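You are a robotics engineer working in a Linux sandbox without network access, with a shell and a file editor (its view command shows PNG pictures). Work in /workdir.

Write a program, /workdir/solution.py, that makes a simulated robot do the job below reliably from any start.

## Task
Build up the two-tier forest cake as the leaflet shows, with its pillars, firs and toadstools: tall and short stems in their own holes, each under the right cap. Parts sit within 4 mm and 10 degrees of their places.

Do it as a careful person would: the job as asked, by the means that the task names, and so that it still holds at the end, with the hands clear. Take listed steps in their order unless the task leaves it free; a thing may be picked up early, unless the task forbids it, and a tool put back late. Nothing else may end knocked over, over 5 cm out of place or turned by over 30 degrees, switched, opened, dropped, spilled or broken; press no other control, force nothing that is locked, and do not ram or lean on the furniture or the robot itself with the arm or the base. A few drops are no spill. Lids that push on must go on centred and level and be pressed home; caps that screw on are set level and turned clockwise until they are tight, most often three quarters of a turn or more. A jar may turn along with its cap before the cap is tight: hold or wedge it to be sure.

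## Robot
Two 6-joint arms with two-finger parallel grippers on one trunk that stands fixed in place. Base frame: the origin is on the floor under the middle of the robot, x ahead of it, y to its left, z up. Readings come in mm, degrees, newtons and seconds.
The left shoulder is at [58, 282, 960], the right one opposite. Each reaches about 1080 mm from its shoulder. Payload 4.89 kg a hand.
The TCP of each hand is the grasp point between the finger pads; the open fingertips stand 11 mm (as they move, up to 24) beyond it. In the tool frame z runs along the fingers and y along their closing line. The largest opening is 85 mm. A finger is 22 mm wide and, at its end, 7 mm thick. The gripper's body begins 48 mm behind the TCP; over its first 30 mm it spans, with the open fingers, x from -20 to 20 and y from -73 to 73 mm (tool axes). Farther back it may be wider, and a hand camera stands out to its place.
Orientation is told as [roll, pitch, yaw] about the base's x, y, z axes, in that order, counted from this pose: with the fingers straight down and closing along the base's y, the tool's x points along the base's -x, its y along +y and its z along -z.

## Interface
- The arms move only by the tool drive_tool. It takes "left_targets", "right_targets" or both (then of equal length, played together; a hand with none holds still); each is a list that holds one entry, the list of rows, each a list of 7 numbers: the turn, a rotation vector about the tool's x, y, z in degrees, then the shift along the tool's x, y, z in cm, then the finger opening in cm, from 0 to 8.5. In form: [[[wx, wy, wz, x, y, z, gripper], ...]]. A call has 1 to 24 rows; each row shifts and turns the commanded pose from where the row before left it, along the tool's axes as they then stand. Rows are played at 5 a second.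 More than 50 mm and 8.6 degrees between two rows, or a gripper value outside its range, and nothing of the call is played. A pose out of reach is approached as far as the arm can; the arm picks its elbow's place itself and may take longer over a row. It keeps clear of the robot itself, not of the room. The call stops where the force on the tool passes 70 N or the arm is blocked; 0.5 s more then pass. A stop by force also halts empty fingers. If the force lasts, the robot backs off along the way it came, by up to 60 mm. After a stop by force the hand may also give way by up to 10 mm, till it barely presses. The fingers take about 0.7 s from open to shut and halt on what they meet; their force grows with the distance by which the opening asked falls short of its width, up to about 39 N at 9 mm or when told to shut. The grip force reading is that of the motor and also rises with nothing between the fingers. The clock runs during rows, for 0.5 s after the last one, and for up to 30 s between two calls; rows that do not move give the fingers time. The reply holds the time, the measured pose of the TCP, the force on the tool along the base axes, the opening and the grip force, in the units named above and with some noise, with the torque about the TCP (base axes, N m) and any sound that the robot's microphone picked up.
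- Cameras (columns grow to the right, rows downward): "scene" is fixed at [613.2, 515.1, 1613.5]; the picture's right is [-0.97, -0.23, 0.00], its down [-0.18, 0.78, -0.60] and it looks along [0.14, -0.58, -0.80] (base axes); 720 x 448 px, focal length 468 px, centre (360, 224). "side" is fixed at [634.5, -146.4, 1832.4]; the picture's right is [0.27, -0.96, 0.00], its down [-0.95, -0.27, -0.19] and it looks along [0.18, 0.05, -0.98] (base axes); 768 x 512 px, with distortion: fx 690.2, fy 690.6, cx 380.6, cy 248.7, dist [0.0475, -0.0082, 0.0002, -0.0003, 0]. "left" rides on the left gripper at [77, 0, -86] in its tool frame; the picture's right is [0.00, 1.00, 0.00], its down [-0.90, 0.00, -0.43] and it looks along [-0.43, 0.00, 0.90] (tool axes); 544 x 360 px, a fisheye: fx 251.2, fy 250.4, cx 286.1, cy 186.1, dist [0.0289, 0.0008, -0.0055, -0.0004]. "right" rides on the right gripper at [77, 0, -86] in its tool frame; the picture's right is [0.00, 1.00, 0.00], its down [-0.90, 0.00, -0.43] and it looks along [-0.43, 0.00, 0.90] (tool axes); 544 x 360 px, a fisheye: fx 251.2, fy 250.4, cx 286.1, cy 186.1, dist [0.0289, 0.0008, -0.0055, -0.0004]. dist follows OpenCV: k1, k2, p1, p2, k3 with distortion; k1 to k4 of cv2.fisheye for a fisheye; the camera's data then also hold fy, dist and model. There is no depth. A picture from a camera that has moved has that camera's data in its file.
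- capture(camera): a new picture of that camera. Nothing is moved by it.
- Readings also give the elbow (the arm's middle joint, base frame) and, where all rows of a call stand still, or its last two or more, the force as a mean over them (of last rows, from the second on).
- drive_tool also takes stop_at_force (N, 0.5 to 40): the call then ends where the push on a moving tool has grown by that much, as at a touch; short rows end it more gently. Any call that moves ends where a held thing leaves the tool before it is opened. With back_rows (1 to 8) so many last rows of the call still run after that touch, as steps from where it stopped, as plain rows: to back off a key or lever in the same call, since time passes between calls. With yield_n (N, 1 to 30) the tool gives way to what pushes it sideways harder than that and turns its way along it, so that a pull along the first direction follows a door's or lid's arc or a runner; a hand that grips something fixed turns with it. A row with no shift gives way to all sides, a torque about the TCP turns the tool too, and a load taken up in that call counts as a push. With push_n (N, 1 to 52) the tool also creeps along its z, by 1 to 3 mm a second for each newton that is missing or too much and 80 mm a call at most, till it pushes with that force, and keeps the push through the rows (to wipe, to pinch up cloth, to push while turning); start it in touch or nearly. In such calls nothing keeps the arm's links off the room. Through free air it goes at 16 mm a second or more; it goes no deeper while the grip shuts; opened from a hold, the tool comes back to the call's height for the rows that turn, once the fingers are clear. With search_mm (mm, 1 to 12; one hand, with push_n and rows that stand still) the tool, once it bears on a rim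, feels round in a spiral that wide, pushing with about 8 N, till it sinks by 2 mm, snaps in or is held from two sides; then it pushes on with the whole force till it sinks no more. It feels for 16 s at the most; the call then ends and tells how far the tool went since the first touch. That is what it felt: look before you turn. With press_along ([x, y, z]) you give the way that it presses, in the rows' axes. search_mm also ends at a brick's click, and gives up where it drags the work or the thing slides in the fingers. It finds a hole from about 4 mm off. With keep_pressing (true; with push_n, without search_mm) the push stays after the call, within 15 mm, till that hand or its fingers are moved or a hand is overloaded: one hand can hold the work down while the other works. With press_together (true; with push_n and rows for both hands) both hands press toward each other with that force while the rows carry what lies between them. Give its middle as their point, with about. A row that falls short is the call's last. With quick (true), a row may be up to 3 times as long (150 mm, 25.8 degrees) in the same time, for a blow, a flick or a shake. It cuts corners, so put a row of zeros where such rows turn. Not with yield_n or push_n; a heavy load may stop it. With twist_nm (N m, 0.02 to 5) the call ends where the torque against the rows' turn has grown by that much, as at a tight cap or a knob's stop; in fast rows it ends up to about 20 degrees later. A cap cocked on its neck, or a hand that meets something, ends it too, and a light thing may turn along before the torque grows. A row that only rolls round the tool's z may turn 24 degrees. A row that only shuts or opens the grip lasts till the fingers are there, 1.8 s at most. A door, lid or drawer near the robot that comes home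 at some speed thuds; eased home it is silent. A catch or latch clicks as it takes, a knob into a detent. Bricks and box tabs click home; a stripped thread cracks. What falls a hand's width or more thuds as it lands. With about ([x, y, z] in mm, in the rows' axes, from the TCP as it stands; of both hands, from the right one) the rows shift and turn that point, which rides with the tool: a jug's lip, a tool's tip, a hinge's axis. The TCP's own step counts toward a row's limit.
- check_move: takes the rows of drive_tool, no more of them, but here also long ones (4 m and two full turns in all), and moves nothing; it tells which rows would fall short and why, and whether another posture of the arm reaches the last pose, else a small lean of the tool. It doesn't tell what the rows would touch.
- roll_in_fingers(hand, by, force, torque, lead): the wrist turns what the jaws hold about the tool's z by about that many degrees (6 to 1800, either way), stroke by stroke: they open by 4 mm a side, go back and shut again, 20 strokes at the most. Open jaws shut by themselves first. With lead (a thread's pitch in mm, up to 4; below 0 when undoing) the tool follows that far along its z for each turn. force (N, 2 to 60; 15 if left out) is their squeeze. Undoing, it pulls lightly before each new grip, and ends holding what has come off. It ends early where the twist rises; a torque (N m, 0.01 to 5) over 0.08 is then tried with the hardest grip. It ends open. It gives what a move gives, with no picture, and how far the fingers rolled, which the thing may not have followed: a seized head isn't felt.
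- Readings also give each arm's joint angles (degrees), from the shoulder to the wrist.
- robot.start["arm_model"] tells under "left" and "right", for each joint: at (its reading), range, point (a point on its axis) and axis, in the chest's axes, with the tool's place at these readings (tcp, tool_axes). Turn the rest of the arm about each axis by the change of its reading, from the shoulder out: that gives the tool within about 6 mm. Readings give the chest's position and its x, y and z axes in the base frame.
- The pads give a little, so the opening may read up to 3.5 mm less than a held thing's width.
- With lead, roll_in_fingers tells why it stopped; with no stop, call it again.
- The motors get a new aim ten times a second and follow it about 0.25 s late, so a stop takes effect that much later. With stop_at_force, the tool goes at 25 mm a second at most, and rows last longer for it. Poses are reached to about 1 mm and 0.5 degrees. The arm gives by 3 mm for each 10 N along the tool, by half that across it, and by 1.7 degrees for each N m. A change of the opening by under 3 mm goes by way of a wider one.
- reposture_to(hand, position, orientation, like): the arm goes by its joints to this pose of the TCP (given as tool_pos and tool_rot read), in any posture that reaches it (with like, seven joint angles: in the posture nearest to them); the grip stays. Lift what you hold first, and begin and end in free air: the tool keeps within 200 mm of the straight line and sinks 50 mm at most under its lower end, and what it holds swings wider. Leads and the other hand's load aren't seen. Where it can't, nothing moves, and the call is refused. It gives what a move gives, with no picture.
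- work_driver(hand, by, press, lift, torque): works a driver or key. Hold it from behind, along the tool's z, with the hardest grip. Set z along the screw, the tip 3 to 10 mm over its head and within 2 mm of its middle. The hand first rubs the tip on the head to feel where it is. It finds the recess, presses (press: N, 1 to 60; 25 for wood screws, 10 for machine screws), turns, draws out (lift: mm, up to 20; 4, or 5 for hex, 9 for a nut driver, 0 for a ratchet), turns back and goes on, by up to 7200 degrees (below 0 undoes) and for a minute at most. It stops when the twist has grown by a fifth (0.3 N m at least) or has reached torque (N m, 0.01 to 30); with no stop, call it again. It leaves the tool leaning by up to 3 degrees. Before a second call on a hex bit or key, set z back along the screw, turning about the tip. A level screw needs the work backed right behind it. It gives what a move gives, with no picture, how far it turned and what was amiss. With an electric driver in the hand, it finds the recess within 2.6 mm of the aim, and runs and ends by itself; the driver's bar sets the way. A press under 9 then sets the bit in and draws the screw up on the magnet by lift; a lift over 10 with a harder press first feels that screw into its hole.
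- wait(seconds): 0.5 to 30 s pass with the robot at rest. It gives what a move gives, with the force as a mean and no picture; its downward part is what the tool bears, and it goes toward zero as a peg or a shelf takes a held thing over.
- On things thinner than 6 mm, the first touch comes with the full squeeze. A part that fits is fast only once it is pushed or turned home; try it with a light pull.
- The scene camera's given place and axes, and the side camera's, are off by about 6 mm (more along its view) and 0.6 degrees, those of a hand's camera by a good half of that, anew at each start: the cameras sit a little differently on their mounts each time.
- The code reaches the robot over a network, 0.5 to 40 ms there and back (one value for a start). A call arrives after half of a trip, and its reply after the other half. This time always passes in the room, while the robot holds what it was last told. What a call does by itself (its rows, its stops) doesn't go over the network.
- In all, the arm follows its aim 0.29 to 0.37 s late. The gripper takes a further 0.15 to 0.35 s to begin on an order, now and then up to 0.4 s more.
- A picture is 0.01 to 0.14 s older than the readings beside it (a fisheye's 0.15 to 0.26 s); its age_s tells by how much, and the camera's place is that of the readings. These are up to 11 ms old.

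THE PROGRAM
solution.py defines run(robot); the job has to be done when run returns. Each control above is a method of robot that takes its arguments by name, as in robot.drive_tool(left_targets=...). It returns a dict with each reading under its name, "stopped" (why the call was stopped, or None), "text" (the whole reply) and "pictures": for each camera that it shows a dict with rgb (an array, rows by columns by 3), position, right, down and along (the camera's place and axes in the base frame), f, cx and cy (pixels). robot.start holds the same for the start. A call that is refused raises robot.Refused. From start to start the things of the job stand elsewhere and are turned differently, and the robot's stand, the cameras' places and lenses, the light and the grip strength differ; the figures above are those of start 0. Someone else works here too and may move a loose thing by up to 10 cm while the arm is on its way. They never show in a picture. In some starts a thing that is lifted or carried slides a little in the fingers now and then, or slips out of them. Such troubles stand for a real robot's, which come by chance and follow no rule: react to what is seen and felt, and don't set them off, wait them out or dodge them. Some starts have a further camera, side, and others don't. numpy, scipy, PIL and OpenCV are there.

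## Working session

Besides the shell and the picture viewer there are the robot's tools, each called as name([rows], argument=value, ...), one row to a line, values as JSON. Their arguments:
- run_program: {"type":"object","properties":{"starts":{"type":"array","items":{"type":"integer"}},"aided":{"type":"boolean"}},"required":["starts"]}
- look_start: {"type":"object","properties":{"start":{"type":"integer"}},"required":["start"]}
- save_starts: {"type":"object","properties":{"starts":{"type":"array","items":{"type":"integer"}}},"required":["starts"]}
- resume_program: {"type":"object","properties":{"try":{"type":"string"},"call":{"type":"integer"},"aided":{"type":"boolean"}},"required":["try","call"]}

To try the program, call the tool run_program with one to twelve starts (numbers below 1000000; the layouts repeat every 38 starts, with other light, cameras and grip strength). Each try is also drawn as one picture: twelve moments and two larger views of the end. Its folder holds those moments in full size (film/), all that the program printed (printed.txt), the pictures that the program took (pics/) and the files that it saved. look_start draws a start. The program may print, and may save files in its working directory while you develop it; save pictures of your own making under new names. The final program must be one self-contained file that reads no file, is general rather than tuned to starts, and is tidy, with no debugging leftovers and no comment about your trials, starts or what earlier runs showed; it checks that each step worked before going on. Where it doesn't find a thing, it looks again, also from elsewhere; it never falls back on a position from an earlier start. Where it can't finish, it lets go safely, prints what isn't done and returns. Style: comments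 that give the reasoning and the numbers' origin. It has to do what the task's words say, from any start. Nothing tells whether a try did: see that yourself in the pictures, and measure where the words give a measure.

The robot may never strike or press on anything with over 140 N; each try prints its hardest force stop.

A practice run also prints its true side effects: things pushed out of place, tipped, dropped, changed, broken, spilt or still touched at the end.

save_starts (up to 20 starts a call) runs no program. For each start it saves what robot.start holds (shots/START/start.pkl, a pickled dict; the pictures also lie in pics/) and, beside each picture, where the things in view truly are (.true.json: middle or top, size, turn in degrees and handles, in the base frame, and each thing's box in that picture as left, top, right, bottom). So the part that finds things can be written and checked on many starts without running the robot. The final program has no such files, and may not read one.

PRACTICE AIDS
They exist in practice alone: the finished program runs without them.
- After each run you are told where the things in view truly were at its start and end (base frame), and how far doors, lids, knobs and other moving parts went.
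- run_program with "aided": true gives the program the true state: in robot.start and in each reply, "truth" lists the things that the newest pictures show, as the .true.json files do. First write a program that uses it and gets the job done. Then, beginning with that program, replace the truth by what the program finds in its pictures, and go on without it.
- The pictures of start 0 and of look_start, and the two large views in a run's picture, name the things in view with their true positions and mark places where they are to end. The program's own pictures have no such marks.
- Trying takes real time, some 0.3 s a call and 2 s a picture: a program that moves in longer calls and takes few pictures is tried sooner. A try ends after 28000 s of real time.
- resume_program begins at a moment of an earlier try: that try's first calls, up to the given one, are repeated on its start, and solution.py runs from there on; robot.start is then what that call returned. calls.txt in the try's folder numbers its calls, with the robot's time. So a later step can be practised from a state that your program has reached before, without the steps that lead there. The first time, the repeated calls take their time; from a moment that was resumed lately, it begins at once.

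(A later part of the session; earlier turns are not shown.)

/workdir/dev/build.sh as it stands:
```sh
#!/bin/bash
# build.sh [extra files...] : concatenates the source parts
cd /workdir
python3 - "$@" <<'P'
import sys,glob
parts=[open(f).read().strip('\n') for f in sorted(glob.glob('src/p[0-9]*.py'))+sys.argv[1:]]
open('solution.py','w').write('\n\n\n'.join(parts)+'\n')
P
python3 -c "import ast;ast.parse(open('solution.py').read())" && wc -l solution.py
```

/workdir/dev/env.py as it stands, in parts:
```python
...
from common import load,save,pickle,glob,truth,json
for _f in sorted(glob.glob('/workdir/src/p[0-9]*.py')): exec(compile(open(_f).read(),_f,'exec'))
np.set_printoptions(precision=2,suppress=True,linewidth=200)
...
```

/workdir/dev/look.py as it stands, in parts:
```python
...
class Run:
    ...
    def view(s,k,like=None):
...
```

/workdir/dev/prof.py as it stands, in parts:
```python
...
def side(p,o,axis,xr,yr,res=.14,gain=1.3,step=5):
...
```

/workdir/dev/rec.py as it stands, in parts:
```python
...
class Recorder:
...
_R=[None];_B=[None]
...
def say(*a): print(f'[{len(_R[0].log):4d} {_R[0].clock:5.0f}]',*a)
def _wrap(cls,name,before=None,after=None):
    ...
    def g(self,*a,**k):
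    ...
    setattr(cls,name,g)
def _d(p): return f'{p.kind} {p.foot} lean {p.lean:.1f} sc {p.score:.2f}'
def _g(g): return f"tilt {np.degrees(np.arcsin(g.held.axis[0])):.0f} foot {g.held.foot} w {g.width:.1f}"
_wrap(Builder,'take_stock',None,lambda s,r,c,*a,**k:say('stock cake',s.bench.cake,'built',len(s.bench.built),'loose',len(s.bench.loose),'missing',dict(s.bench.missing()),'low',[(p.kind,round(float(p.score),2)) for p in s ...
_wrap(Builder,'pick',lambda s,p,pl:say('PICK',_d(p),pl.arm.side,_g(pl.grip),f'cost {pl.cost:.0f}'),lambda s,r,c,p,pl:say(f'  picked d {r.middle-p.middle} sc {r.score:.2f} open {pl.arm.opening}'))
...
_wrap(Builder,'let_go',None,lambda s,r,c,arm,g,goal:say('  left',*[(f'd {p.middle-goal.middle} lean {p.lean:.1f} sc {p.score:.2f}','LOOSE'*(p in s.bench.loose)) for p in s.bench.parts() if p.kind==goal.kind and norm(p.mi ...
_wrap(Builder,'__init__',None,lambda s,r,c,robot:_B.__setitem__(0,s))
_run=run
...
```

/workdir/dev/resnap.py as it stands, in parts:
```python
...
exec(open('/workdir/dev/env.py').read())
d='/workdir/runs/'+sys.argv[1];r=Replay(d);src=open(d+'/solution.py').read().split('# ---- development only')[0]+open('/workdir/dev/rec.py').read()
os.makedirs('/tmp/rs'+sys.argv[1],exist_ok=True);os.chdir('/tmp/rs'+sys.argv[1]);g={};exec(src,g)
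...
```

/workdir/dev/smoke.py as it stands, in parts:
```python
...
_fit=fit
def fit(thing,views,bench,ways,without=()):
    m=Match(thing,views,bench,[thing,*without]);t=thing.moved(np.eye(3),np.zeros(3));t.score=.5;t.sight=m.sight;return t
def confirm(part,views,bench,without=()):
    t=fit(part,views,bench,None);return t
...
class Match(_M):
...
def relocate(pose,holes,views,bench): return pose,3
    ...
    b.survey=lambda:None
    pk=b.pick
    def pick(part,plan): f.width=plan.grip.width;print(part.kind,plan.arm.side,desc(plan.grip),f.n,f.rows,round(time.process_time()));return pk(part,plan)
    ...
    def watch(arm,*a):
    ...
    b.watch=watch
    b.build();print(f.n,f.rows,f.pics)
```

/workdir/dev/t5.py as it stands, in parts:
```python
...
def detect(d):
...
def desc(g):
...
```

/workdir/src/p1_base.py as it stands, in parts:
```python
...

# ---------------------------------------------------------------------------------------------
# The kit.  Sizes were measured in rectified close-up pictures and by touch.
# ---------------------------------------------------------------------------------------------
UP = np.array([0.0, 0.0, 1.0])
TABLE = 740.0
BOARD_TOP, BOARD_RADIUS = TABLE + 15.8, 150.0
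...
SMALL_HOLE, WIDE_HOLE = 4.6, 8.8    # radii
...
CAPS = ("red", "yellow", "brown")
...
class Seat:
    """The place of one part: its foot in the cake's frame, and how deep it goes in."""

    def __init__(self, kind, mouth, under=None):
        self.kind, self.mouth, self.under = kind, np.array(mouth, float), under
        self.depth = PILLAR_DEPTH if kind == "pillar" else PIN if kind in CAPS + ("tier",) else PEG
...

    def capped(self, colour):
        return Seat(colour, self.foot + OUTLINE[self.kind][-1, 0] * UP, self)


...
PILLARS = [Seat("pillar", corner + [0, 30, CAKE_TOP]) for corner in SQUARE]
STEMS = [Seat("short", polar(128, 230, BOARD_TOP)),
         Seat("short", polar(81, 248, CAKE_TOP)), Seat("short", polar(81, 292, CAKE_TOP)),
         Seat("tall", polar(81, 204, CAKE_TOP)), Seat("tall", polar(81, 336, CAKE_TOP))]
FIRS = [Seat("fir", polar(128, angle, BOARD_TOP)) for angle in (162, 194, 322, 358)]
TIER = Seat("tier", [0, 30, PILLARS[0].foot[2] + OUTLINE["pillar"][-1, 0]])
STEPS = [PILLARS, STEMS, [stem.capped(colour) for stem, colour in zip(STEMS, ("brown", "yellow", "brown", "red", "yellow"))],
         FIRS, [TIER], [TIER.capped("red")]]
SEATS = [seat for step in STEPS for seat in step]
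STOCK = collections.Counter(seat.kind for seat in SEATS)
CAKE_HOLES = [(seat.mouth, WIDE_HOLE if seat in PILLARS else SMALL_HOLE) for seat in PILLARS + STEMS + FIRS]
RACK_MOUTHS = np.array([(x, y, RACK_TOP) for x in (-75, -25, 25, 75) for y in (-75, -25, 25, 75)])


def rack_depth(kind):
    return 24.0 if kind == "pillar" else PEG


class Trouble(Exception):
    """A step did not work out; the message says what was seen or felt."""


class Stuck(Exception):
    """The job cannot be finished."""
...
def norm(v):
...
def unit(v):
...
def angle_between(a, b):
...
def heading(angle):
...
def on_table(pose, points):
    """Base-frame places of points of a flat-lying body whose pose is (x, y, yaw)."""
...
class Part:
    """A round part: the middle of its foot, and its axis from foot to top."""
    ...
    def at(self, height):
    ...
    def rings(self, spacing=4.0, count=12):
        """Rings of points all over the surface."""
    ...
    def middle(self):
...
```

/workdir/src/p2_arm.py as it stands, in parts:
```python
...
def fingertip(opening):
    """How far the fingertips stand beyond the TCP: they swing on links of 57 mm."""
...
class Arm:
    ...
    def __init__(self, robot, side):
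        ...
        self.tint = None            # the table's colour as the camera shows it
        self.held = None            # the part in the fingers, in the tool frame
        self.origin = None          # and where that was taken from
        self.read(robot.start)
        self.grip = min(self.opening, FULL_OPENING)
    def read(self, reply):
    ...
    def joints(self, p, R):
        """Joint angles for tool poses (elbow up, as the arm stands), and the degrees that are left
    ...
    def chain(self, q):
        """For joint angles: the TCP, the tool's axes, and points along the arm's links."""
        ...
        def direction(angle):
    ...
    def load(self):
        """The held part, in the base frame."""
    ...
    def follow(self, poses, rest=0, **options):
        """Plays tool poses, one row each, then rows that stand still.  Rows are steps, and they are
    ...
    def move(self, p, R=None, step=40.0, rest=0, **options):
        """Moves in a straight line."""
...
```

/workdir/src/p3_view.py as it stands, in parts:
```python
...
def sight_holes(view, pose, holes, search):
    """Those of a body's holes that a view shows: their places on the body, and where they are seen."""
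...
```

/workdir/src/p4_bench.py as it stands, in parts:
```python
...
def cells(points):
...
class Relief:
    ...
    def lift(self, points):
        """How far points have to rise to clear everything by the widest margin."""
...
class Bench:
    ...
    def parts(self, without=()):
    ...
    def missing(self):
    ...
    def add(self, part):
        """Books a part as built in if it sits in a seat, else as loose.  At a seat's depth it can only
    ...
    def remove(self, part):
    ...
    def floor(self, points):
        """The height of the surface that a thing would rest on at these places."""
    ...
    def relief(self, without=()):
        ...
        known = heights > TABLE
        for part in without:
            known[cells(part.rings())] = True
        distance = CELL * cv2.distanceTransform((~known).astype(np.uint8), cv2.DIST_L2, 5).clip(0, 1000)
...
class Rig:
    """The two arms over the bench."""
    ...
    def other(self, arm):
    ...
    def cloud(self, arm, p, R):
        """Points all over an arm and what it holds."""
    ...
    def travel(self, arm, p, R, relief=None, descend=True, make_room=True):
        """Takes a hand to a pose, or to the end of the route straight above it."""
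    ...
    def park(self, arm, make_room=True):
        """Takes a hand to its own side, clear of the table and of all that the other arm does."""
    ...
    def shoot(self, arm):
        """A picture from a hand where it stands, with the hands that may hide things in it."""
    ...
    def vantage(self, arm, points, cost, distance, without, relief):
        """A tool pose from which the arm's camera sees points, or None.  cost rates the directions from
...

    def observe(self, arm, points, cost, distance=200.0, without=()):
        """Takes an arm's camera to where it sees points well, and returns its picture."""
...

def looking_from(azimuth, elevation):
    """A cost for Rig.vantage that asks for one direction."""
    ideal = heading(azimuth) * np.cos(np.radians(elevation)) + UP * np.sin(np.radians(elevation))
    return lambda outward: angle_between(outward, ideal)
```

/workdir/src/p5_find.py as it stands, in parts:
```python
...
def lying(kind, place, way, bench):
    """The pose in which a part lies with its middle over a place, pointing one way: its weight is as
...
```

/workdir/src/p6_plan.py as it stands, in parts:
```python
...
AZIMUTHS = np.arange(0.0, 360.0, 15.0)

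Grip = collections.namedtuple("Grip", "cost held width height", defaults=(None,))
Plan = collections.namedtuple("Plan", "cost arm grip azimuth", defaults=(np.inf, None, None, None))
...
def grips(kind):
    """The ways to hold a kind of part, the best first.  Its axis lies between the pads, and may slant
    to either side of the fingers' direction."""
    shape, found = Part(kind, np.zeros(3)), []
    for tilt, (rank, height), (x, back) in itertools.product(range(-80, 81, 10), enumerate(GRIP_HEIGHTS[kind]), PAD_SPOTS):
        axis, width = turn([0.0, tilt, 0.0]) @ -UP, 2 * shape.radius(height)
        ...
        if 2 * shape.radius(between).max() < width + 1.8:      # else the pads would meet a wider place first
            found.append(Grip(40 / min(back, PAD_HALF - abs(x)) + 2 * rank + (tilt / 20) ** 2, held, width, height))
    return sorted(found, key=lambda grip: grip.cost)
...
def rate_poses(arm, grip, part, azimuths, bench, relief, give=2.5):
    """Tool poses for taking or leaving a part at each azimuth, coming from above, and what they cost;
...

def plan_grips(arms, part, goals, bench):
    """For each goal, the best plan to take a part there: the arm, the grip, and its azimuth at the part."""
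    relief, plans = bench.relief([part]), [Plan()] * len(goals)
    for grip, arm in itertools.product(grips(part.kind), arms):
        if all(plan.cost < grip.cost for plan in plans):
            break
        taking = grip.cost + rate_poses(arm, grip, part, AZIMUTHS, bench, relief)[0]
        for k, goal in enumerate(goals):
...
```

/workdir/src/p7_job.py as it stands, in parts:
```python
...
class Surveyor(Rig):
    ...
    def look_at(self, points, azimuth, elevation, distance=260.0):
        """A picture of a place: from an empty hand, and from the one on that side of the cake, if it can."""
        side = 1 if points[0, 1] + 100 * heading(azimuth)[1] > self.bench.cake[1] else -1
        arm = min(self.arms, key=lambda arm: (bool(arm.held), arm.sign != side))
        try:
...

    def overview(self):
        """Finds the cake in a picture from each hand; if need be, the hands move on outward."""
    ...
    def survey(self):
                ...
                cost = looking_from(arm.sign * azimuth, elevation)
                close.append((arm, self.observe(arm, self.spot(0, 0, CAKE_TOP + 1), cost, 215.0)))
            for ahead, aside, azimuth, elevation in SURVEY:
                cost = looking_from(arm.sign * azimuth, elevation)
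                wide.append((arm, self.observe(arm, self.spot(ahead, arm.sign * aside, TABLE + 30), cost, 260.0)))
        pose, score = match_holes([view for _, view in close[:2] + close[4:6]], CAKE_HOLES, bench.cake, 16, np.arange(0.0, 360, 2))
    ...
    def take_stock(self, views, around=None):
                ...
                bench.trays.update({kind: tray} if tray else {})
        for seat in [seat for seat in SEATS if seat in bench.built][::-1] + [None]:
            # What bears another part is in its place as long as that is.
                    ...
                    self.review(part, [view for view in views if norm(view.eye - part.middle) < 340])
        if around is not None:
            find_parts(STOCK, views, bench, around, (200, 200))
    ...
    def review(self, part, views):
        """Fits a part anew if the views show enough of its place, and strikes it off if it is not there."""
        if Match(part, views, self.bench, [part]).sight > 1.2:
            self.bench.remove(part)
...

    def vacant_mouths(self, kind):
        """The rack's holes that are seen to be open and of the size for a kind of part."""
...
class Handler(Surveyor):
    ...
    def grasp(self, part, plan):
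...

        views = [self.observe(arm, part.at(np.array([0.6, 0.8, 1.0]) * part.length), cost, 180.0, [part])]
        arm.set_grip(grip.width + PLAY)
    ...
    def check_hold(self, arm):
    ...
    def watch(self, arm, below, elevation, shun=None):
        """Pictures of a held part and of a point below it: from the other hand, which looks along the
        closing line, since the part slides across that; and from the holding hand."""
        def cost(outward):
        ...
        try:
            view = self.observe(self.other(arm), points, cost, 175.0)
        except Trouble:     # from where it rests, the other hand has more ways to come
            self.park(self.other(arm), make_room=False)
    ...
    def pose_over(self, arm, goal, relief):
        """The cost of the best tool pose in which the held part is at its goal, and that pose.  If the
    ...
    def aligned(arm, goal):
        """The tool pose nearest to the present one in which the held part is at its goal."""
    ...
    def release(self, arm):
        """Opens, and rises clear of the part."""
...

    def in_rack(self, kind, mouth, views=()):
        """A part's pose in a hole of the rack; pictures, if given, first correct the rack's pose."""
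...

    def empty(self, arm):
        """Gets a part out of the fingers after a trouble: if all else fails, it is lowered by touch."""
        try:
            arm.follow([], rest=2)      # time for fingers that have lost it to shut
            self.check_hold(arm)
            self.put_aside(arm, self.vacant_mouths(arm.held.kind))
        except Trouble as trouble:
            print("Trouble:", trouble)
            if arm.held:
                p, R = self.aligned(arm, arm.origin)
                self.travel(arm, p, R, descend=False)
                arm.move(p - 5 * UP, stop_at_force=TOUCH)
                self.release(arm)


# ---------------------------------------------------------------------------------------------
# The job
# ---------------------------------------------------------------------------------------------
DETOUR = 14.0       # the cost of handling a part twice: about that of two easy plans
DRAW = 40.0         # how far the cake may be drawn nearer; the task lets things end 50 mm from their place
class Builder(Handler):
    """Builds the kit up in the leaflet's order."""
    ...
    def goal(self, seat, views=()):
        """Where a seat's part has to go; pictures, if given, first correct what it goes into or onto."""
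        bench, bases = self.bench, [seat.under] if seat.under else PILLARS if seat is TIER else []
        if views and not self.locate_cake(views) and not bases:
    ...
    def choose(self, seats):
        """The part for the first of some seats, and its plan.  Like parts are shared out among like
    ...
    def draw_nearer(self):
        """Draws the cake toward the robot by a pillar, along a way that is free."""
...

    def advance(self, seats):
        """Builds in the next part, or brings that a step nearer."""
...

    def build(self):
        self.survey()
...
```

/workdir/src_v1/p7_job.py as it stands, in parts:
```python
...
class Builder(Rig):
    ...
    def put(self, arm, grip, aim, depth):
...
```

```bash
cd /workdir; cat > dev/sub.py <<'E'
def sub(f,a,b):
    f='/workdir/src/'+f+'.py' if '/' not in f else f
    s=open(f).read();assert s.count(a)==1,(f,a,s.count(a));open(f,'w').write(s.replace(a,b))
def between(f,a,b,new):
    f='/workdir/src/'+f+'.py' if '/' not in f else f
    s=open(f).read();assert s.count(a)==1,(f,a,s.count(a));i=s.index(a);j=s.index(b,i) if b else len(s);open(f,'w').write(s[:i]+new+s[j:])
E
python3 - <<'E'
exec(open('/workdir/dev/sub.py').read())
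between('p7_job','        for seat in [seat for seat in SEATS if seat in bench.built][::-1]','        if around is not None:','''        for seat in SEATS[::-1]:    # what bears another part is in its place as long as that is
            if seat in bench.built and not any(seat in above.bases for above in bench.built):
                self.review(bench.built[seat], views)
        for part in list(bench.loose):
            self.review(part, views)
''')
sub('p7_job','''        if Match(part, views, self.bench, [part]).sight > 1.2:''','''        views = [view for view in views if norm(view.eye - part.middle) < 340]
        if Match(part, views, self.bench, [part]).sight > 1.2:''')
sub('p7_job','bench, bases = self.bench, [seat.under] if seat.under else PILLARS if seat is TIER else []','bench, bases = self.bench, seat.bases')
sub('p1_base','''    """The place of one part: its foot in the cake's frame, and how deep it goes in."""

    def __init__(self, kind, mouth, under=None):
        self.kind, self.mouth, self.under = kind, np.array(mouth, float), under''','''    """The place of one part: its foot in the cake's frame, how deep it goes in, and the seats it rests on."""

    def __init__(self, kind, mouth, bases=()):
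        self.kind, self.mouth, self.bases = kind, np.array(mouth, float), bases''')
sub('p1_base','[-1, 0] * UP, self)','[-1, 0] * UP, [self])')
sub('p1_base','OUTLINE["pillar"][-1, 0]])\nSTEPS','OUTLINE["pillar"][-1, 0]], PILLARS)\nSTEPS')
between('/workdir/dev/rec.py',"_wrap(Builder,'take_stock'","_wrap(Builder,'__init__'","""_wrap(Builder,'take_stock',None,lambda s,r,c,*a,**k:say('stock cake',s.bench.cake,'built',len(s.bench.built),'loose',len(s.bench.loose),'missing',dict(s.bench.missing()),*[(p.kind,round(float(p.score),2)) for p in s.bench.parts() if 0<p.score<.3]))
_wrap(Builder,'grasp',lambda s,p,pl:say('PICK',_d(p),pl.arm.side[0],_g(pl.grip),f'cost {pl.cost:.0f}'),lambda s,r,c,p,pl:say(f'  got d {pl.arm.origin.middle-p.middle} sc {pl.arm.origin.score:.2f} open {pl.arm.opening}'))
_wrap(Builder,'gauge',lambda s,arm,v:arm.held,lambda s,r,c,arm,v:say(f'  gauge d {arm.held.foot-c.foot} ang {angle_between(arm.held.axis,c.axis):.1f} sc {v[0].load.score:.2f} sight {v[0].load.sight:.1f} eye {(v[0].eye-v[0].load.foot).round().astype(int)}'))
_wrap(Builder,'locate_cake',lambda s,v:s.bench.cake,lambda s,r,c,v:say(f'  cake d {s.bench.cake-c} holes {r}') if norm(s.bench.cake-c)>1.2 else None)
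_wrap(Builder,'lower',None,lambda s,r,c,arm,goal,depth,feel:say(f'  lower short {r:.1f} off {(arm.load().foot-goal.foot)[:2]} force {arm.force}'))
_wrap(Builder,'let_go',None,lambda s,r,c,arm,goal:say('  left',*[(f'd {p.middle-goal.middle} lean {p.lean:.1f} sc {p.score:.2f}','LOOSE'*(p in s.bench.loose)) for p in s.bench.parts() if p.kind==goal.kind and norm(p.middle-goal.middle)<25][0]))
for _n in ('put_aside','empty','draw_nearer','regain_cake','search','inspect'): _wrap(Builder,_n,lambda s,*a,_n=_n:say(_n.upper()))
""")
sub('/workdir/dev/rec.py','''def _g(g): return f"tilt {np.degrees(np.arcsin(g.held.axis[0])):.0f} foot {g.held.foot} w {g.width:.1f}"''','''def _g(g): q=g.held.at(g.height);return f"tilt {np.degrees(np.arctan2(g.held.axis[0],-g.held.axis[2])):.0f}@{g.height:.0f} ({q[0]:.0f},{fingertip(g.width)-q[2]:.0f})"''')
sub('/workdir/dev/rec.py',"def _d(p): return f'{p.kind} {p.foot} lean {p.lean:.1f} sc {p.score:.2f}'","def _d(p): return f'{p.kind} {p.foot.round().astype(int)} lean {p.lean:.0f} sc {p.score:.2f}'")
sub('/workdir/dev/smoke.py','def fit(thing,views,bench,ways,without=()):\n    m=Match(thing,views,bench,[thing,*without])','def fit(thing,views,bench,ways):\n    m=Match(thing,views,bench,[thing])')
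sub('/workdir/dev/smoke.py','def confirm(part,views,bench,without=()):','def confirm(part,views,bench,known=False):')
between('/workdir/dev/smoke.py','    pk=b.pick','    b.build()','''    pk=b.grasp
    def grasp(part,plan): f.width=plan.grip.width;print(part.kind,plan.arm.side[0],desc(plan.grip),round(plan.cost),end=' | ');return pk(part,plan)
    b.grasp=grasp;b.regain_cake=lambda s:print('REGAIN')
    def vm(kind): print('VACANT');return [m for m in RACK_MOUTHS if all(norm((p.foot-on_table(b.bench.trays['rack'].pose,m))[:2])>9 for p in b.bench.loose) and (on_table(b.bench.trays['rack'].pose,m)[0]<b.bench.trays['rack'].pose[0]+50)]
    b.vacant_mouths=vm
''')
E
cat > dev/exp1.py <<'E'
_seen=set();_lower=Builder.lower;_pick=Builder.pick
def _lower2(s,arm,goal,depth,feel):
    r=_lower(s,arm,goal,depth,feel)
    if r<2.5 and goal.kind not in _seen and goal.kind in('pillar','tall','brown','fir','tier'):
        _seen.add(goal.kind);z=arm.p[2];arm.move(arm.p-10*UP,step=2.,stop_at_force=20.);say('  HARD dz',round(arm.p[2]-z,1),arm.force,[l[:150] for l in _R[0].log[-1][2]['text'].split('\n') if not l.startswith(('left','right','chest','clock','truth'))])
    return r
def _pick2(s,part,plan):
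    _pick(s,part,plan);arm=plan.arm
    if part.kind in CAPS and part.kind+'u' not in _seen:
        _seen.add(part.kind+'u');s.travel(arm,np.array([s.bench.cake[0]-190,arm.sign*40,1000.])-arm.R@arm.held.foot,arm.R);s.watch(arm,np.zeros((0,3)),-40);say('  UNDER',part.kind)
Builder.lower=_lower2;Builder.pick=_pick2
E
(python3 dev/smoke.py 009_start26 & python3 dev/smoke.py 009_start37; wait) 2>&1 | cut -c1-900
```

```text
pillar r -20 6 | pillar r -30 7 | pillar r -30 10 | pillar l -30 9 | short l -20 9 | short l -60@32 27 | VACANT
Traceback (most recent call last):
  File "/workdir/dev/smoke.py", line 30, in <module>
    b.build();print(f.n,f.rows,f.pics)
    ~~~~~~~^^
  File "/workdir/src/p7_job.py", line 498, in build
    self.advance([seat for seat in step if seat not in self.bench.built])
    ~~~~~~~~~~~~^^^^^^^^^^^^^^^^^^^^^^^^^^^^^^^^^^^^^^^^^^^^^^^^^^^^^^^^^
  File "/workdir/src/p7_job.py", line 475, in advance
    raise Stuck("no grip has room for a " + seat.kind)
Stuck: no grip has room for a short
pillar l -30 7 | pillar l 10 7 | pillar l -30 12 | pillar l -20 9 | short l 30 12 | short l -10 5 | short l -10 5 | tall l -20 8 | tall l -10 5 | brown l -20@8 27 | yellow r -20@8 14 | brown r 0@8 11 | red r -20@8 13 | yellow r 0@8 9 | pillar r -20 10 | REGAIN
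Traceback (most recent call last):
  File "/workdir/dev/smoke.py", line 30, in <module>
    b.build();print(f.n,f.rows,f.pics)
    ~~~~~~~^^
  File "/workdir/src/p7_job.py", line 498, in build
    self.advance([seat for seat in step if seat not in self.bench.built])
    ~~~~~~~~~~~~^^^^^^^^^^^^^^^^^^^^^^^^^^^^^^^^^^^^^^^^^^^^^^^^^^^^^^^^^
  File "/workdir/src/p7_job.py", line 475, in advance
    raise Stuck("no grip has room for a " + seat.kind)
Stuck: no grip has room for a fir
```

```bash
cd /workdir; cat > dev/t4.py <<'E'
exec(open('/workdir/dev/t5.py').read().split('for d in sys')[0])
def opts(rig,q,rel,n=7):
    o=[(g.cost+rate_poses(a,g,q,AZIMUTHS,rig.bench,rel)[0].min(),a.side[0]+desc(g)) for g in grips(q.kind) for a in rig.arms]
    d={}
    for c,t in sorted(o):
        if c<99: d.setdefault(t,round(c))
    return ' '.join(f'{t}:{c}' for t,c in list(d.items())[:n])
for s,ks in ((37,(0,1)),(15,(2,3))):
  for dx in (40,60,80):
    rig=detect(f'009_start{s}');B=rig.bench;B.cake=B.cake-[dx,0,0];B.loose=[p for p in B.loose if p.kind in('fir','tier')]
    for seat in SEATS[:14]: B.built[seat]=Part(seat.kind,on_table(B.cake,seat.foot))
    for k in ks:
        goal=Part('fir',on_table(B.cake,FIRS[k].foot));P=[plan_grips(rig.arms,p,[goal],B)[0] for p in B.loose if p.kind=='fir']
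        print(s,dx,k,opts(rig,goal,B.relief()),'|',[round(min(p.cost,99)) for p in P])
rig=detect('009_start26');B=rig.bench;p=[p for p in B.loose if p.kind=='short' and p.lean>45 and abs(p.foot[1])<20][0];print(p.foot,p.axis,B.trays['rack'].pose,opts(rig,p,B.relief([p]),12))
for m in RACK_MOUTHS:
    q=Part('short',on_table(B.trays['rack'].pose,m)-12*UP);rel=B.relief([p])
    o=[(round(g.cost+rate_poses(a,g,q,AZIMUTHS,B,rel)[0].min().clip(0,900)),a.side[0]+desc(g)) for g in grips('short') if abs(g.held.axis[0])>.9 for a in rig.arms];print(q.foot,min(o))
E
python3 dev/t4.py
```

```text
37 40 0 r20@61:21 r20@46:30 | [99, 99, 99, 99]
37 40 1 l60@61:32 l-50@61:34 l50@61:34 l-60@61:37 l-40@61:38 l40@61:38 l70@61:40 | [35, 33, 35, 35]
37 60 0 r10@46:17 r-10@61:18 r10@61:18 r20@61:20 r10:29 r20@46:30 r-10@46:30 | [99, 99, 99, 99]
37 60 1 l-50@61:37 l50@61:37 l60@61:39 | [37, 37, 37, 37]
37 80 0 r10@46:15 r-10@61:16 r10@61:16 r20@61:20 r-10@46:29 r20@46:30 r50@61:32 | [39, 99, 41, 99]
37 80 1 l50@61:33 l40@61:35 | [34, 34, 39, 34]
15 40 2 r40@46:16 r-40@46:16 r50@46:18 r30@61:18 r-30@61:18 r40@61:20 r-40@61:20 | [99, 21, 38, 99]
15 40 3 l-10@61:19 l10@61:19 l10@46:30 r-20@61:32 l-20@61:32 | [19, 19, 19, 19]
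15 60 2 r-20:12 r0@61:14 r-20@46:15 r20@46:15 r40@46:17 r-30@61:18 r30@61:18 | [25, 23, 25, 25]
15 60 3 l-10@61:17 l10@61:17 r-10@61:19 r10@61:20 l10@46:30 l0@46:31 r-20@61:31 | [18, 18, 18, 18]
15 80 2 r-20:10 r-30:12 r30:12 r-30@46:12 r30@46:12 r-10@61:12 r10@61:12 | [24, 20, 24, 24]
15 80 3 l0@61:12 l-10@61:17 l10@61:17 r-10@61:18 l0@46:19 r10@61:20 r-20@61:31 | [13, 13, 13, 13]
[768.04  -0.26 749.23] [-0.11 -0.99 -0.07] [822.04 104.02  89.78] r-80:34 l-80:37
[896.75  28.73 756.  ] (916, 'l-70')
[846.75  28.92 756.  ] (916, 'l-70')
[796.75  29.12 756.  ] (916, 'l-70')
[746.75  29.31 756.  ] (29, 'r70')
[896.94  78.73 756.  ] (916, 'l-70')
[846.94  78.92 756.  ] (916, 'l-70')
[796.94  79.12 756.  ] (916, 'l-70')
[746.94  79.31 756.  ] (26, 'l70')
[897.13 128.73 756.  ] (916, 'l-70')
[847.13 128.92 756.  ] (916, 'l-70')
[797.13 129.11 756.  ] (33, 'l70')
[747.13 129.31 756.  ] (20, 'l70')
[897.33 178.73 756.  ] (33, 'l70')
[847.33 178.92 756.  ] (25, 'l70')
[797.33 179.11 756.  ] (29, 'l70@29')
[747.33 179.31 756.  ] (25, 'l70')
```

View /workdir/shots/26/pics/000_scene.png

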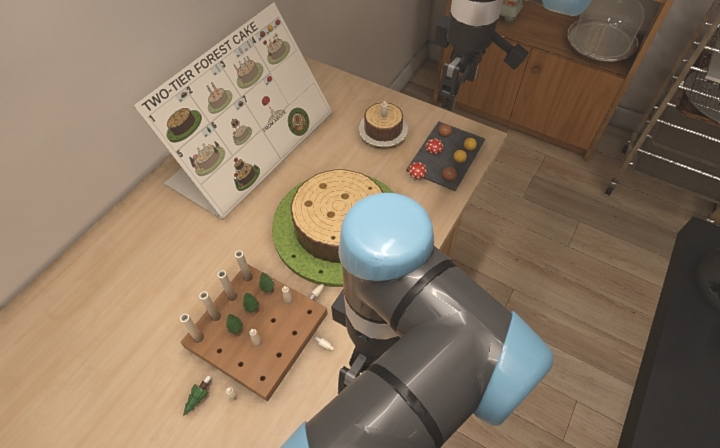

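```bash
cd /workdir; python3 - <<'E'
exec(open('/workdir/dev/sub.py').read())
between('p7_job','    def vacant_mouths(self, kind):','\n\n# ------','''    def places_of_rest(self, part):
        """Poses in which a part can be left for a while: in holes of the rack that are seen to be open
        and of its size, and on bare table beside the trays."""
        bench, kind, places = self.bench, part.kind, []
        others = np.vstack([other.rings().reshape(-1, 3) for other in bench.parts([part])])
        for tray in bench.trays.values():
            view = self.look_at(tray.middle[None], 180, 80)
            if tray.kind == "rack" and kind in RACK_KINDS:
                seen = sight_holes(view, tray.pose, [(mouth, hole_radius(kind)) for mouth in RACK_MOUTHS], 4.0)[1]
                places += [Part(kind, mouth - rack_depth(kind) * UP) for mouth in seen]
            beside = [(x, y, TABLE) * np.append(np.add(tray.half, 55), 1) for x in (-1, 0, 1) for y in (-1, 0, 1) if x or y]
            for spot in on_table(tray.pose, beside):
                if kind in RACK_KINDS:
                    poses = [lying(kind, spot, way, bench) for way in heading(np.arange(0.0, 360, 90))]
                else:
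                    poses = [Part(kind, spot)]
                for pose in poses:
                    under = (pose.rings()[:, :, None] + 12 * heading(np.arange(0, 360, 90))).reshape(-1, 3) * [1, 1, 0] + TABLE * UP
                    if (np.all(bench.floor(under) == TABLE) and under[:, 0].min() > bench.cake[0] - BOARD_RADIUS - 30
                            and cKDTree(others[:, :2]).query(under[:, :2])[0].min() > 15
                            and np.percentile(colour_map([view], "cream", under), 5) > 0.15):
                        places.append(pose)
        return places
''')
between('p7_job','    def in_rack(self','    def empty(self','''    def put_down(self, arm, place):
        """Leaves the held part at a place of rest; a hole is measured anew in the pictures."""
        depth = max(self.bench.floor(place.foot[None])[0] - place.foot[2], 0.0)

        def aim(views=()):
            if depth < 5:
                return place
            hole = ((place.foot[2] + depth) * UP, hole_radius(place.kind))
            return Part(place.kind, [*relocate(place.foot * [1, 1, 0], [hole], views, self.bench)[0][:2], place.foot[2]])

        self.put(arm, aim, depth)

''')
between('p7_job','    def empty(self','\n\n# ------','''    def empty(self, arm):
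        """Gets a part out of the fingers after a trouble.  It goes where the hand has most room, and
        rather stands than lies; if that fails too, it is lowered by touch where it came from."""
        try:
            arm.follow([], rest=2)      # time for fingers that have lost it to shut
            self.check_hold(arm)
            places, relief = [arm.origin] + self.places_of_rest(arm.held), self.bench.relief()
            self.put_down(arm, min(places, key=lambda place: self.pose_over(arm, place, relief)[0] + place.lean / 5))
        except Trouble as trouble:
            print("Trouble:", trouble)
            if arm.held:
                p, R = self.aligned(arm, arm.origin)
                self.travel(arm, p, R, descend=False)
                arm.move(p - 5 * UP, stop_at_force=TOUCH)
                self.release(arm)
''')
between('p7_job','DETOUR = 14.0','DRAW =','''AWKWARD = 30.0      # easy plans cost about 10; from this cost on, handling a part twice may be safer
''')
between('p7_job','    def advance(self','    def build(self','''    def plan_detour(self, part, goal, limit):
        """A place of rest by way of which a part gets to its goal at less than some cost, and the plan
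        to take it there.  Costs add up as squares, since one awkward grip is worse than two fair ones."""
        bench, best = self.bench, (None, Plan())
        places = self.places_of_rest(part)
        firsts = plan_grips(self.arms, part, places, bench, limit)
        bench.remove(part)
        for place, first in sorted(zip(places, firsts), key=lambda pair: pair[1].cost):
            if first.cost < limit:
                second = plan_grips(self.arms, place, [goal], bench, np.sqrt(limit ** 2 - first.cost ** 2))[0]
                if second.arm:
                    best, limit = (place, first), np.hypot(first.cost, second.cost) - 1
        bench.add(part)
        return best

    def advance(self, seats):
        """Builds in the next part, or brings that a step nearer."""
        seat, goal = seats[0], self.goal(seats[0])
        part, plan = self.choose(seats)
        if seat in FIRS and not plan.arm and not self.drawn and not plan_grips(self.arms, goal, [goal], self.bench)[0].arm:
            self.draw_nearer()
            return
        place, detour = self.plan_detour(part, goal, min(plan.cost - 2, 120)) if plan.cost > AWKWARD else (None, None)
        if place:
            self.pick(part, detour)
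            self.put_down(detour.arm, place)
        elif plan.arm:
            self.pick(part, plan)
            self.bench.tried.add(seat)
            self.put(plan.arm, functools.partial(self.goal, seat), seat.depth)
        else:
            raise Stuck("no grip has room for a " + seat.kind)

''')
sub('p6_plan','def plan_grips(arms, part, goals, bench):','def plan_grips(arms, part, goals, bench, limit=np.inf):')
sub('p6_plan','''the arm, the grip, and its azimuth at the part."""
    relief, plans = bench.relief([part]), [Plan()] * len(goals)''','''the arm, the grip, and its azimuth at the part.
    It has no arm if there is none that costs less than the limit."""
    relief, plans = bench.relief([part]), [Plan(limit)] * len(goals)''')
sub('p6_plan','range(-80, 81, 10)','range(-90, 91, 10)')
sub('p6_plan','''    """The ways to hold a kind of part, the best first.  Its axis lies between the pads, and may slant
    to either side of the fingers' direction."""''','''    """The ways to hold a kind of part, the best first.  Its axis lies between the pads, and may slant
    to either side of the fingers' direction; a slant costs, as the part is then pressed in sideways."""''')
sub('p6_plan','+ (tilt / 20) ** 2,','+ min(abs(tilt) / 20, 3.3) ** 2,')
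sub('p1_base','''def rack_depth(kind):''','''def hole_radius(kind):
    return WIDE_HOLE if kind == "pillar" else SMALL_HOLE


def rack_depth(kind):''')
sub('p1_base','''CAKE_HOLES = [(seat.mouth, WIDE_HOLE if seat in PILLARS else SMALL_HOLE) for seat in PILLARS + STEMS + FIRS]
''','')
sub('p1_base','''class Trouble(Exception):''','''CAKE_HOLES = [(seat.mouth, hole_radius(seat.kind)) for seat in PILLARS + STEMS + FIRS]


class Trouble(Exception):''')
sub('p4_bench','''        for part in without:
            known[cells(part.rings())] = True''','''        for part in without:
            known[cells(part.rings())] = True''')
sub('/workdir/dev/rec.py',"('put_aside',","('put_down','plan_detour',")
between('/workdir/dev/smoke.py','    def vm(kind)','    b.build()','''    def sight_holes(view,pose,holes,search):
        P=[(m,on_table(pose,m)) for m,_ in holes];P=[(m,q) for m,q in P if all(norm((p.foot-q)[:2])>9 for p in b.bench.loose) and q[0]<pose[0]+50];print('VACANT',len(P));return [m for m,_ in P],[q for _,q in P]
    colour_map=lambda v,n,p:np.ones(len(p))
''')
E
(python3 dev/smoke.py 009_start26 & python3 dev/smoke.py 009_start37; wait) 2>&1 | cut -c1-900;  (python3 dev/smoke.py 009_start15 & python3 dev/smoke.py 009_start19; wait) 2>&1 | cut -c1-900
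```

```text
pillar r -20 6 | pillar r -30 7 | pillar r -30 10 | pillar l -30 9 | short l -20 9 | short l -60@32 27 | VACANT 7
short r -80 29 | Trouble: the left camera cannot get to see [ 704. -668.  759.]
VACANT 7
short r -60@32 25 | tall l -20 7 | tall r -10 5 | brown r 0@8 11 | yellow r 0@8 9 | brown r 0@8 9 | red r 0@8 9 | yellow r 0@8 9 | fir l -20@46 11 | fir l -50 21 | fir r -20@46 11 | fir r -20@46 8 | tier r -10 5 | red r 0@8 9 | 502 2314 140
pillar l -30 7 | pillar l 10 7 | pillar l -30 12 | pillar l -20 9 | short l 30 12 | short l -10 5 | short l -10 5 | tall l -20 8 | tall l -10 5 | brown l -20@8 27 | yellow r -20@8 14 | brown r 0@8 11 | red r -20@8 13 | yellow r 0@8 9 | pillar r -20 10 | REGAIN
VACANT 9
fir l 0 5 | fir r 20@61 25 | VACANT 10
fir l 60@61 33 | fir l -20@46 8 | fir l -20@46 9 | tier r -10 5 | red r 0@8 9 | 503 2299 142
/workdir/src/p2_arm.py:144: UserWarning: Gimbal lock detected. Setting third angle to zero since it is not possible to uniquely determine all angles.
  reply = self.robot.drive_tool(**{self.side + "_targets": [rows[first:first + 24]]}, **options)
pillar l -10 5 | pillar l 10 6 | pillar l -10 5 | pillar l -10 6 | short l -10 11 | short l 10 6 | VACANT 7
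short l 80 25 | short r 60@32 28 | tall l -10 5 | tall l -10 6 | brown r 10@8 9 | yellow r 0@8 9 | brown r 0@8 10 | red r 0@8 9 | yellow r -20@8 13 | fir l -10 7 | fir l -20@46 11 | VACANT 10
fir l 0 5 | fir r 50@61 29 | pillar r -10 7 | REGAIN
fir l -10@61 19 | tier r -20 6 | red r 0@8 12 | 524 2309 148
pillar l -20 6 | pillar r -30 7 | pillar l -20 6 | pillar r -30 9 | short r -10 16 | short r 90 26 | short r -30 16 | Trouble: the right camera cannot get to see [758. 289. 774.]
short r -30 16 | Trouble: the right camera cannot get to see [758. 289. 774.]
short r -30 16 | Trouble: the right camera cannot get to see [758. 289. 774.]
short r -30 16 | Trouble: the right camera cannot get to see [758. 289. 774.]
short r -30 16 | Trouble: the right camera cannot get to see [758. 289. 774.]
short r -30 16 | Trouble: the right camera cannot get to see [758. 289. 774.]
short r -30 16 | Trouble: the right camera cannot get to see [758. 289. 774.]
short r -30 16 | Trouble: the right camera cannot get to see [758. 289. 774.]
short r -30 16 | Trouble: the right camera cannot get to see [758. 289. 774.]
short r -30 16 | Trouble: the right camera cannot get to see [758. 289. 774.]
short r -30 16 | Trouble: the right camera cannot get to see [758. 289. 774.]
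short r -30 16 | Trouble: the right camera cannot get to see [758. 289. 774.]
short r -30 16 | Trouble: the right camera cannot get to see [758. 289. 774.]
short r -30 16 | Trouble: the right camera cannot get to see [758. 289. 774.]
short r -30 16 | Trouble: the right camera cannot get to see [758. 289. 774.]
short r -30 16 | Trouble: the right camera cannot get to see [758. 289. 774.]
short r -30 16 | Trouble: the right camera cannot get to see [758. 289. 774.]
short r -30 16 | Trouble: the right camera cannot get to see [758. 289. 774.]
short r -30 16 | Trouble: the right camera cannot get to see [758. 289. 774.]
short r -30 16 | Trouble: the right camera cannot get to see [758. 289. 774.]
Traceback (most recent call last):
  File "/workdir/dev/smoke.py", line 31, in <module>
    b.build();print(f.n,f.rows,f.pics)
    ~~~~~~~^^
  File "/workdir/src/p7_job.py", line 527, in build
    raise Stuck("too many troubles")
Stuck: too many troubles
```

```bash
cd /workdir; python3 - <<'E'
exec(open('/workdir/dev/sub.py').read())
between('p4_bench','    def observe(self','\n\ndef looking_from','''    def observe(self, arms, points, cost, distance=200.0, without=()):
        """A picture of points from the first of some arms whose camera gets to see them well."""
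        relief = self.bench.relief()
        for arm in arms:
            pose = self.vantage(arm, points, cost, distance, without, relief)
            if pose:
                self.travel(arm, *pose, relief)
                return self.shoot(arm)
        raise Trouble(f"no camera gets to see {points.mean(axis=0).round()}")
''')
between('p7_job','        arm = min(self.arms, key=lambda arm: (bool(arm.held)','    def overview','''        arms = sorted(self.arms, key=lambda arm: (bool(arm.held), arm.sign != side))
        return self.observe(arms, points, looking_from(azimuth, elevation), distance)

''')
sub('p7_job','close.append((arm, self.observe(arm,','close.append((arm, self.observe([arm],')
sub('p7_job','wide.append((arm, self.observe(arm,','wide.append((arm, self.observe([arm],')
sub('p7_job','views = [self.observe(arm, part.at(','views = [self.observe([arm, self.other(arm)], part.at(')
between('p7_job','''        try:
            view = self.observe(self.other(arm), points, cost, 175.0)''','        self.check_hold(arm)\n        return views','''        other, views = self.other(arm), []
        for _ in range(2):
            try:
                views = [self.observe([other], points, cost, 175.0)]
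                break
            except Trouble:     # from where it rests, the other hand has more ways to come
                self.park(other)
        views.append(self.shoot(arm))
''')
sub('p7_job','''closing line, since the part slides across that; and from the holding hand."""''','''closing line, since the part slides across that, if it can get there; and from the holding hand."""''')
sub('p7_job','''        self.release(arm)
        part = confirm(goal, [self.shoot(arm), self.shoot(self.other(arm))], self.bench, known=True)''','''        self.release(arm)
        part = confirm(goal, [self.shoot(hand) for hand in self.arms], self.bench, known=True)''')
# setbacks
sub('p2_arm','''        self.origin = None ''','''        self.setbacks = collections.Counter()   # how often each style of grip has come to nothing
        self.origin = None ''')
sub('p2_arm','''        self.held = None            # the part in the fingers, in the tool frame
        self.setbacks = collections.Counter()   # how often each style of grip has come to nothing
''','''        self.setbacks = collections.Counter()   # how often each style of grip has come to nothing
        self.held = None            # the part in the fingers, in the tool frame
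''')
sub('p6_plan','"cost held width height", defaults=(None,))','"cost held width height style", defaults=(None, None))')
sub('p6_plan','held, width, height))','held, width, height, (kind, tilt, height)))')
sub('p6_plan','taking = grip.cost + rate_poses(','taking = grip.cost + 5 * arm.setbacks[grip.style] + rate_poses(')
between('p7_job','''        place, detour = self.plan_detour(''','    def build(self','''        place = None
        if plan.cost > AWKWARD:
            place, plan = self.plan_detour(part, goal, plan)
        if not plan.arm:
            raise Stuck("no grip has room for a " + seat.kind)
        plan.arm.setbacks[plan.grip.style] += 1     # unless all goes well
        self.pick(part, plan)
        if place:
            self.put_down(plan.arm, place)
        else:
            self.bench.tried.add(seat)
            self.put(plan.arm, functools.partial(self.goal, seat), seat.depth)
        plan.arm.setbacks[plan.grip.style] = 0

''')
between('p7_job','    def plan_detour(self','        places = self.places_of_rest(part)\n','''    def plan_detour(self, part, goal, direct):
        """The place of rest by way of which a part best gets to its goal, and the plan to take it there;
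        or None and the direct plan.  Costs add up as squares: one awkward grip is worse than two fair ones."""
        bench, best, limit = self.bench, (None, direct), min(direct.cost - 2, 120.0)
''')
E
(python3 dev/smoke.py 009_start26 & python3 dev/smoke.py 009_start19; wait) 2>&1 | grep -v -i 'gimbal\|reply =' | cut -c1-900; dev/build.sh dev/rec.py dev/exp1.py
```

```text
pillar r -20 6 | pillar r -30 7 | pillar r -30 10 | pillar l -30 9 | short l -20 9 | short l -60@32 27 | VACANT 7
short r -80 29 | short r -50@29 24 | tall l -20 7 | tall r -10 5 | brown r 0@8 11 | yellow r 0@8 9 | brown r 0@8 9 | red r 0@8 9 | yellow r 0@8 9 | fir l -20@46 11 | fir l -50 21 | fir r -20@46 11 | fir r -20@46 8 | tier r -10 5 | red r 0@8 9 | 488 2193 137
pillar l -20 6 | pillar r -30 7 | pillar l -20 6 | pillar r -30 9 | short r -10 16 | short r 90 26 | short r -30 16 | Trouble: the right arm finds no way to [757. 284. 826.]
short r 30 16 | Trouble: the right arm finds no way to [757. 284. 826.]
short r 30@29 18 | Trouble: the right arm finds no way to [756. 281. 826.]
short r -30@29 18 | Trouble: the right arm finds no way to [756. 281. 826.]
short l 30@29 18 | Trouble: the right arm finds no way to [ 480. -520. 1050.]
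VACANT 7
Trouble: the right arm finds no way to [ 480. -520. 1050.]
short r -20@29 20 | Trouble: the right arm finds no way to [884.  87. 842.]
short r 20@29 20 | Trouble: the right arm finds no way to [884.  87. 842.]
short r -20 20 | Trouble: the right arm finds no way to [886.  87. 842.]
short r 20 21 | Trouble: the right arm finds no way to [886.  87. 842.]
short r -20@32 22 | Trouble: the right arm finds no way to [884.  87. 842.]
short r 20@32 22 | Trouble: the right arm finds no way to [884.  87. 842.]
short r 40@32 24 | Trouble: the right arm finds no way to [887.  70. 852.]
short r -20@29 25 | Trouble: the right arm finds no way to [884.  87. 842.]
short r 20@29 25 | Trouble: the right arm finds no way to [884.  87. 842.]
short r -20 25 | Trouble: the right arm finds no way to [886.  87. 842.]
short r 20 26 | Trouble: the right arm finds no way to [886.  87. 842.]
short r 40 26 | Trouble: the right arm finds no way to [887.  76. 857.]
short r -20@32 27 | Trouble: the right arm finds no way to [884.  87. 842.]
short r 20@32 27 | Trouble: the right arm finds no way to [884.  87. 842.]
short r 40@29 28 | Trouble: the right arm finds no way to [887.  72. 854.]
Traceback (most recent call last):
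  File "/workdir/dev/smoke.py", line 31, in <module>
    b.build();print(f.n,f.rows,f.pics)
    ~~~~~~~^^
  File "/workdir/src/p7_job.py", line 529, in build
    raise Stuck("too many troubles")
Stuck: too many troubles
1975 solution.py
```

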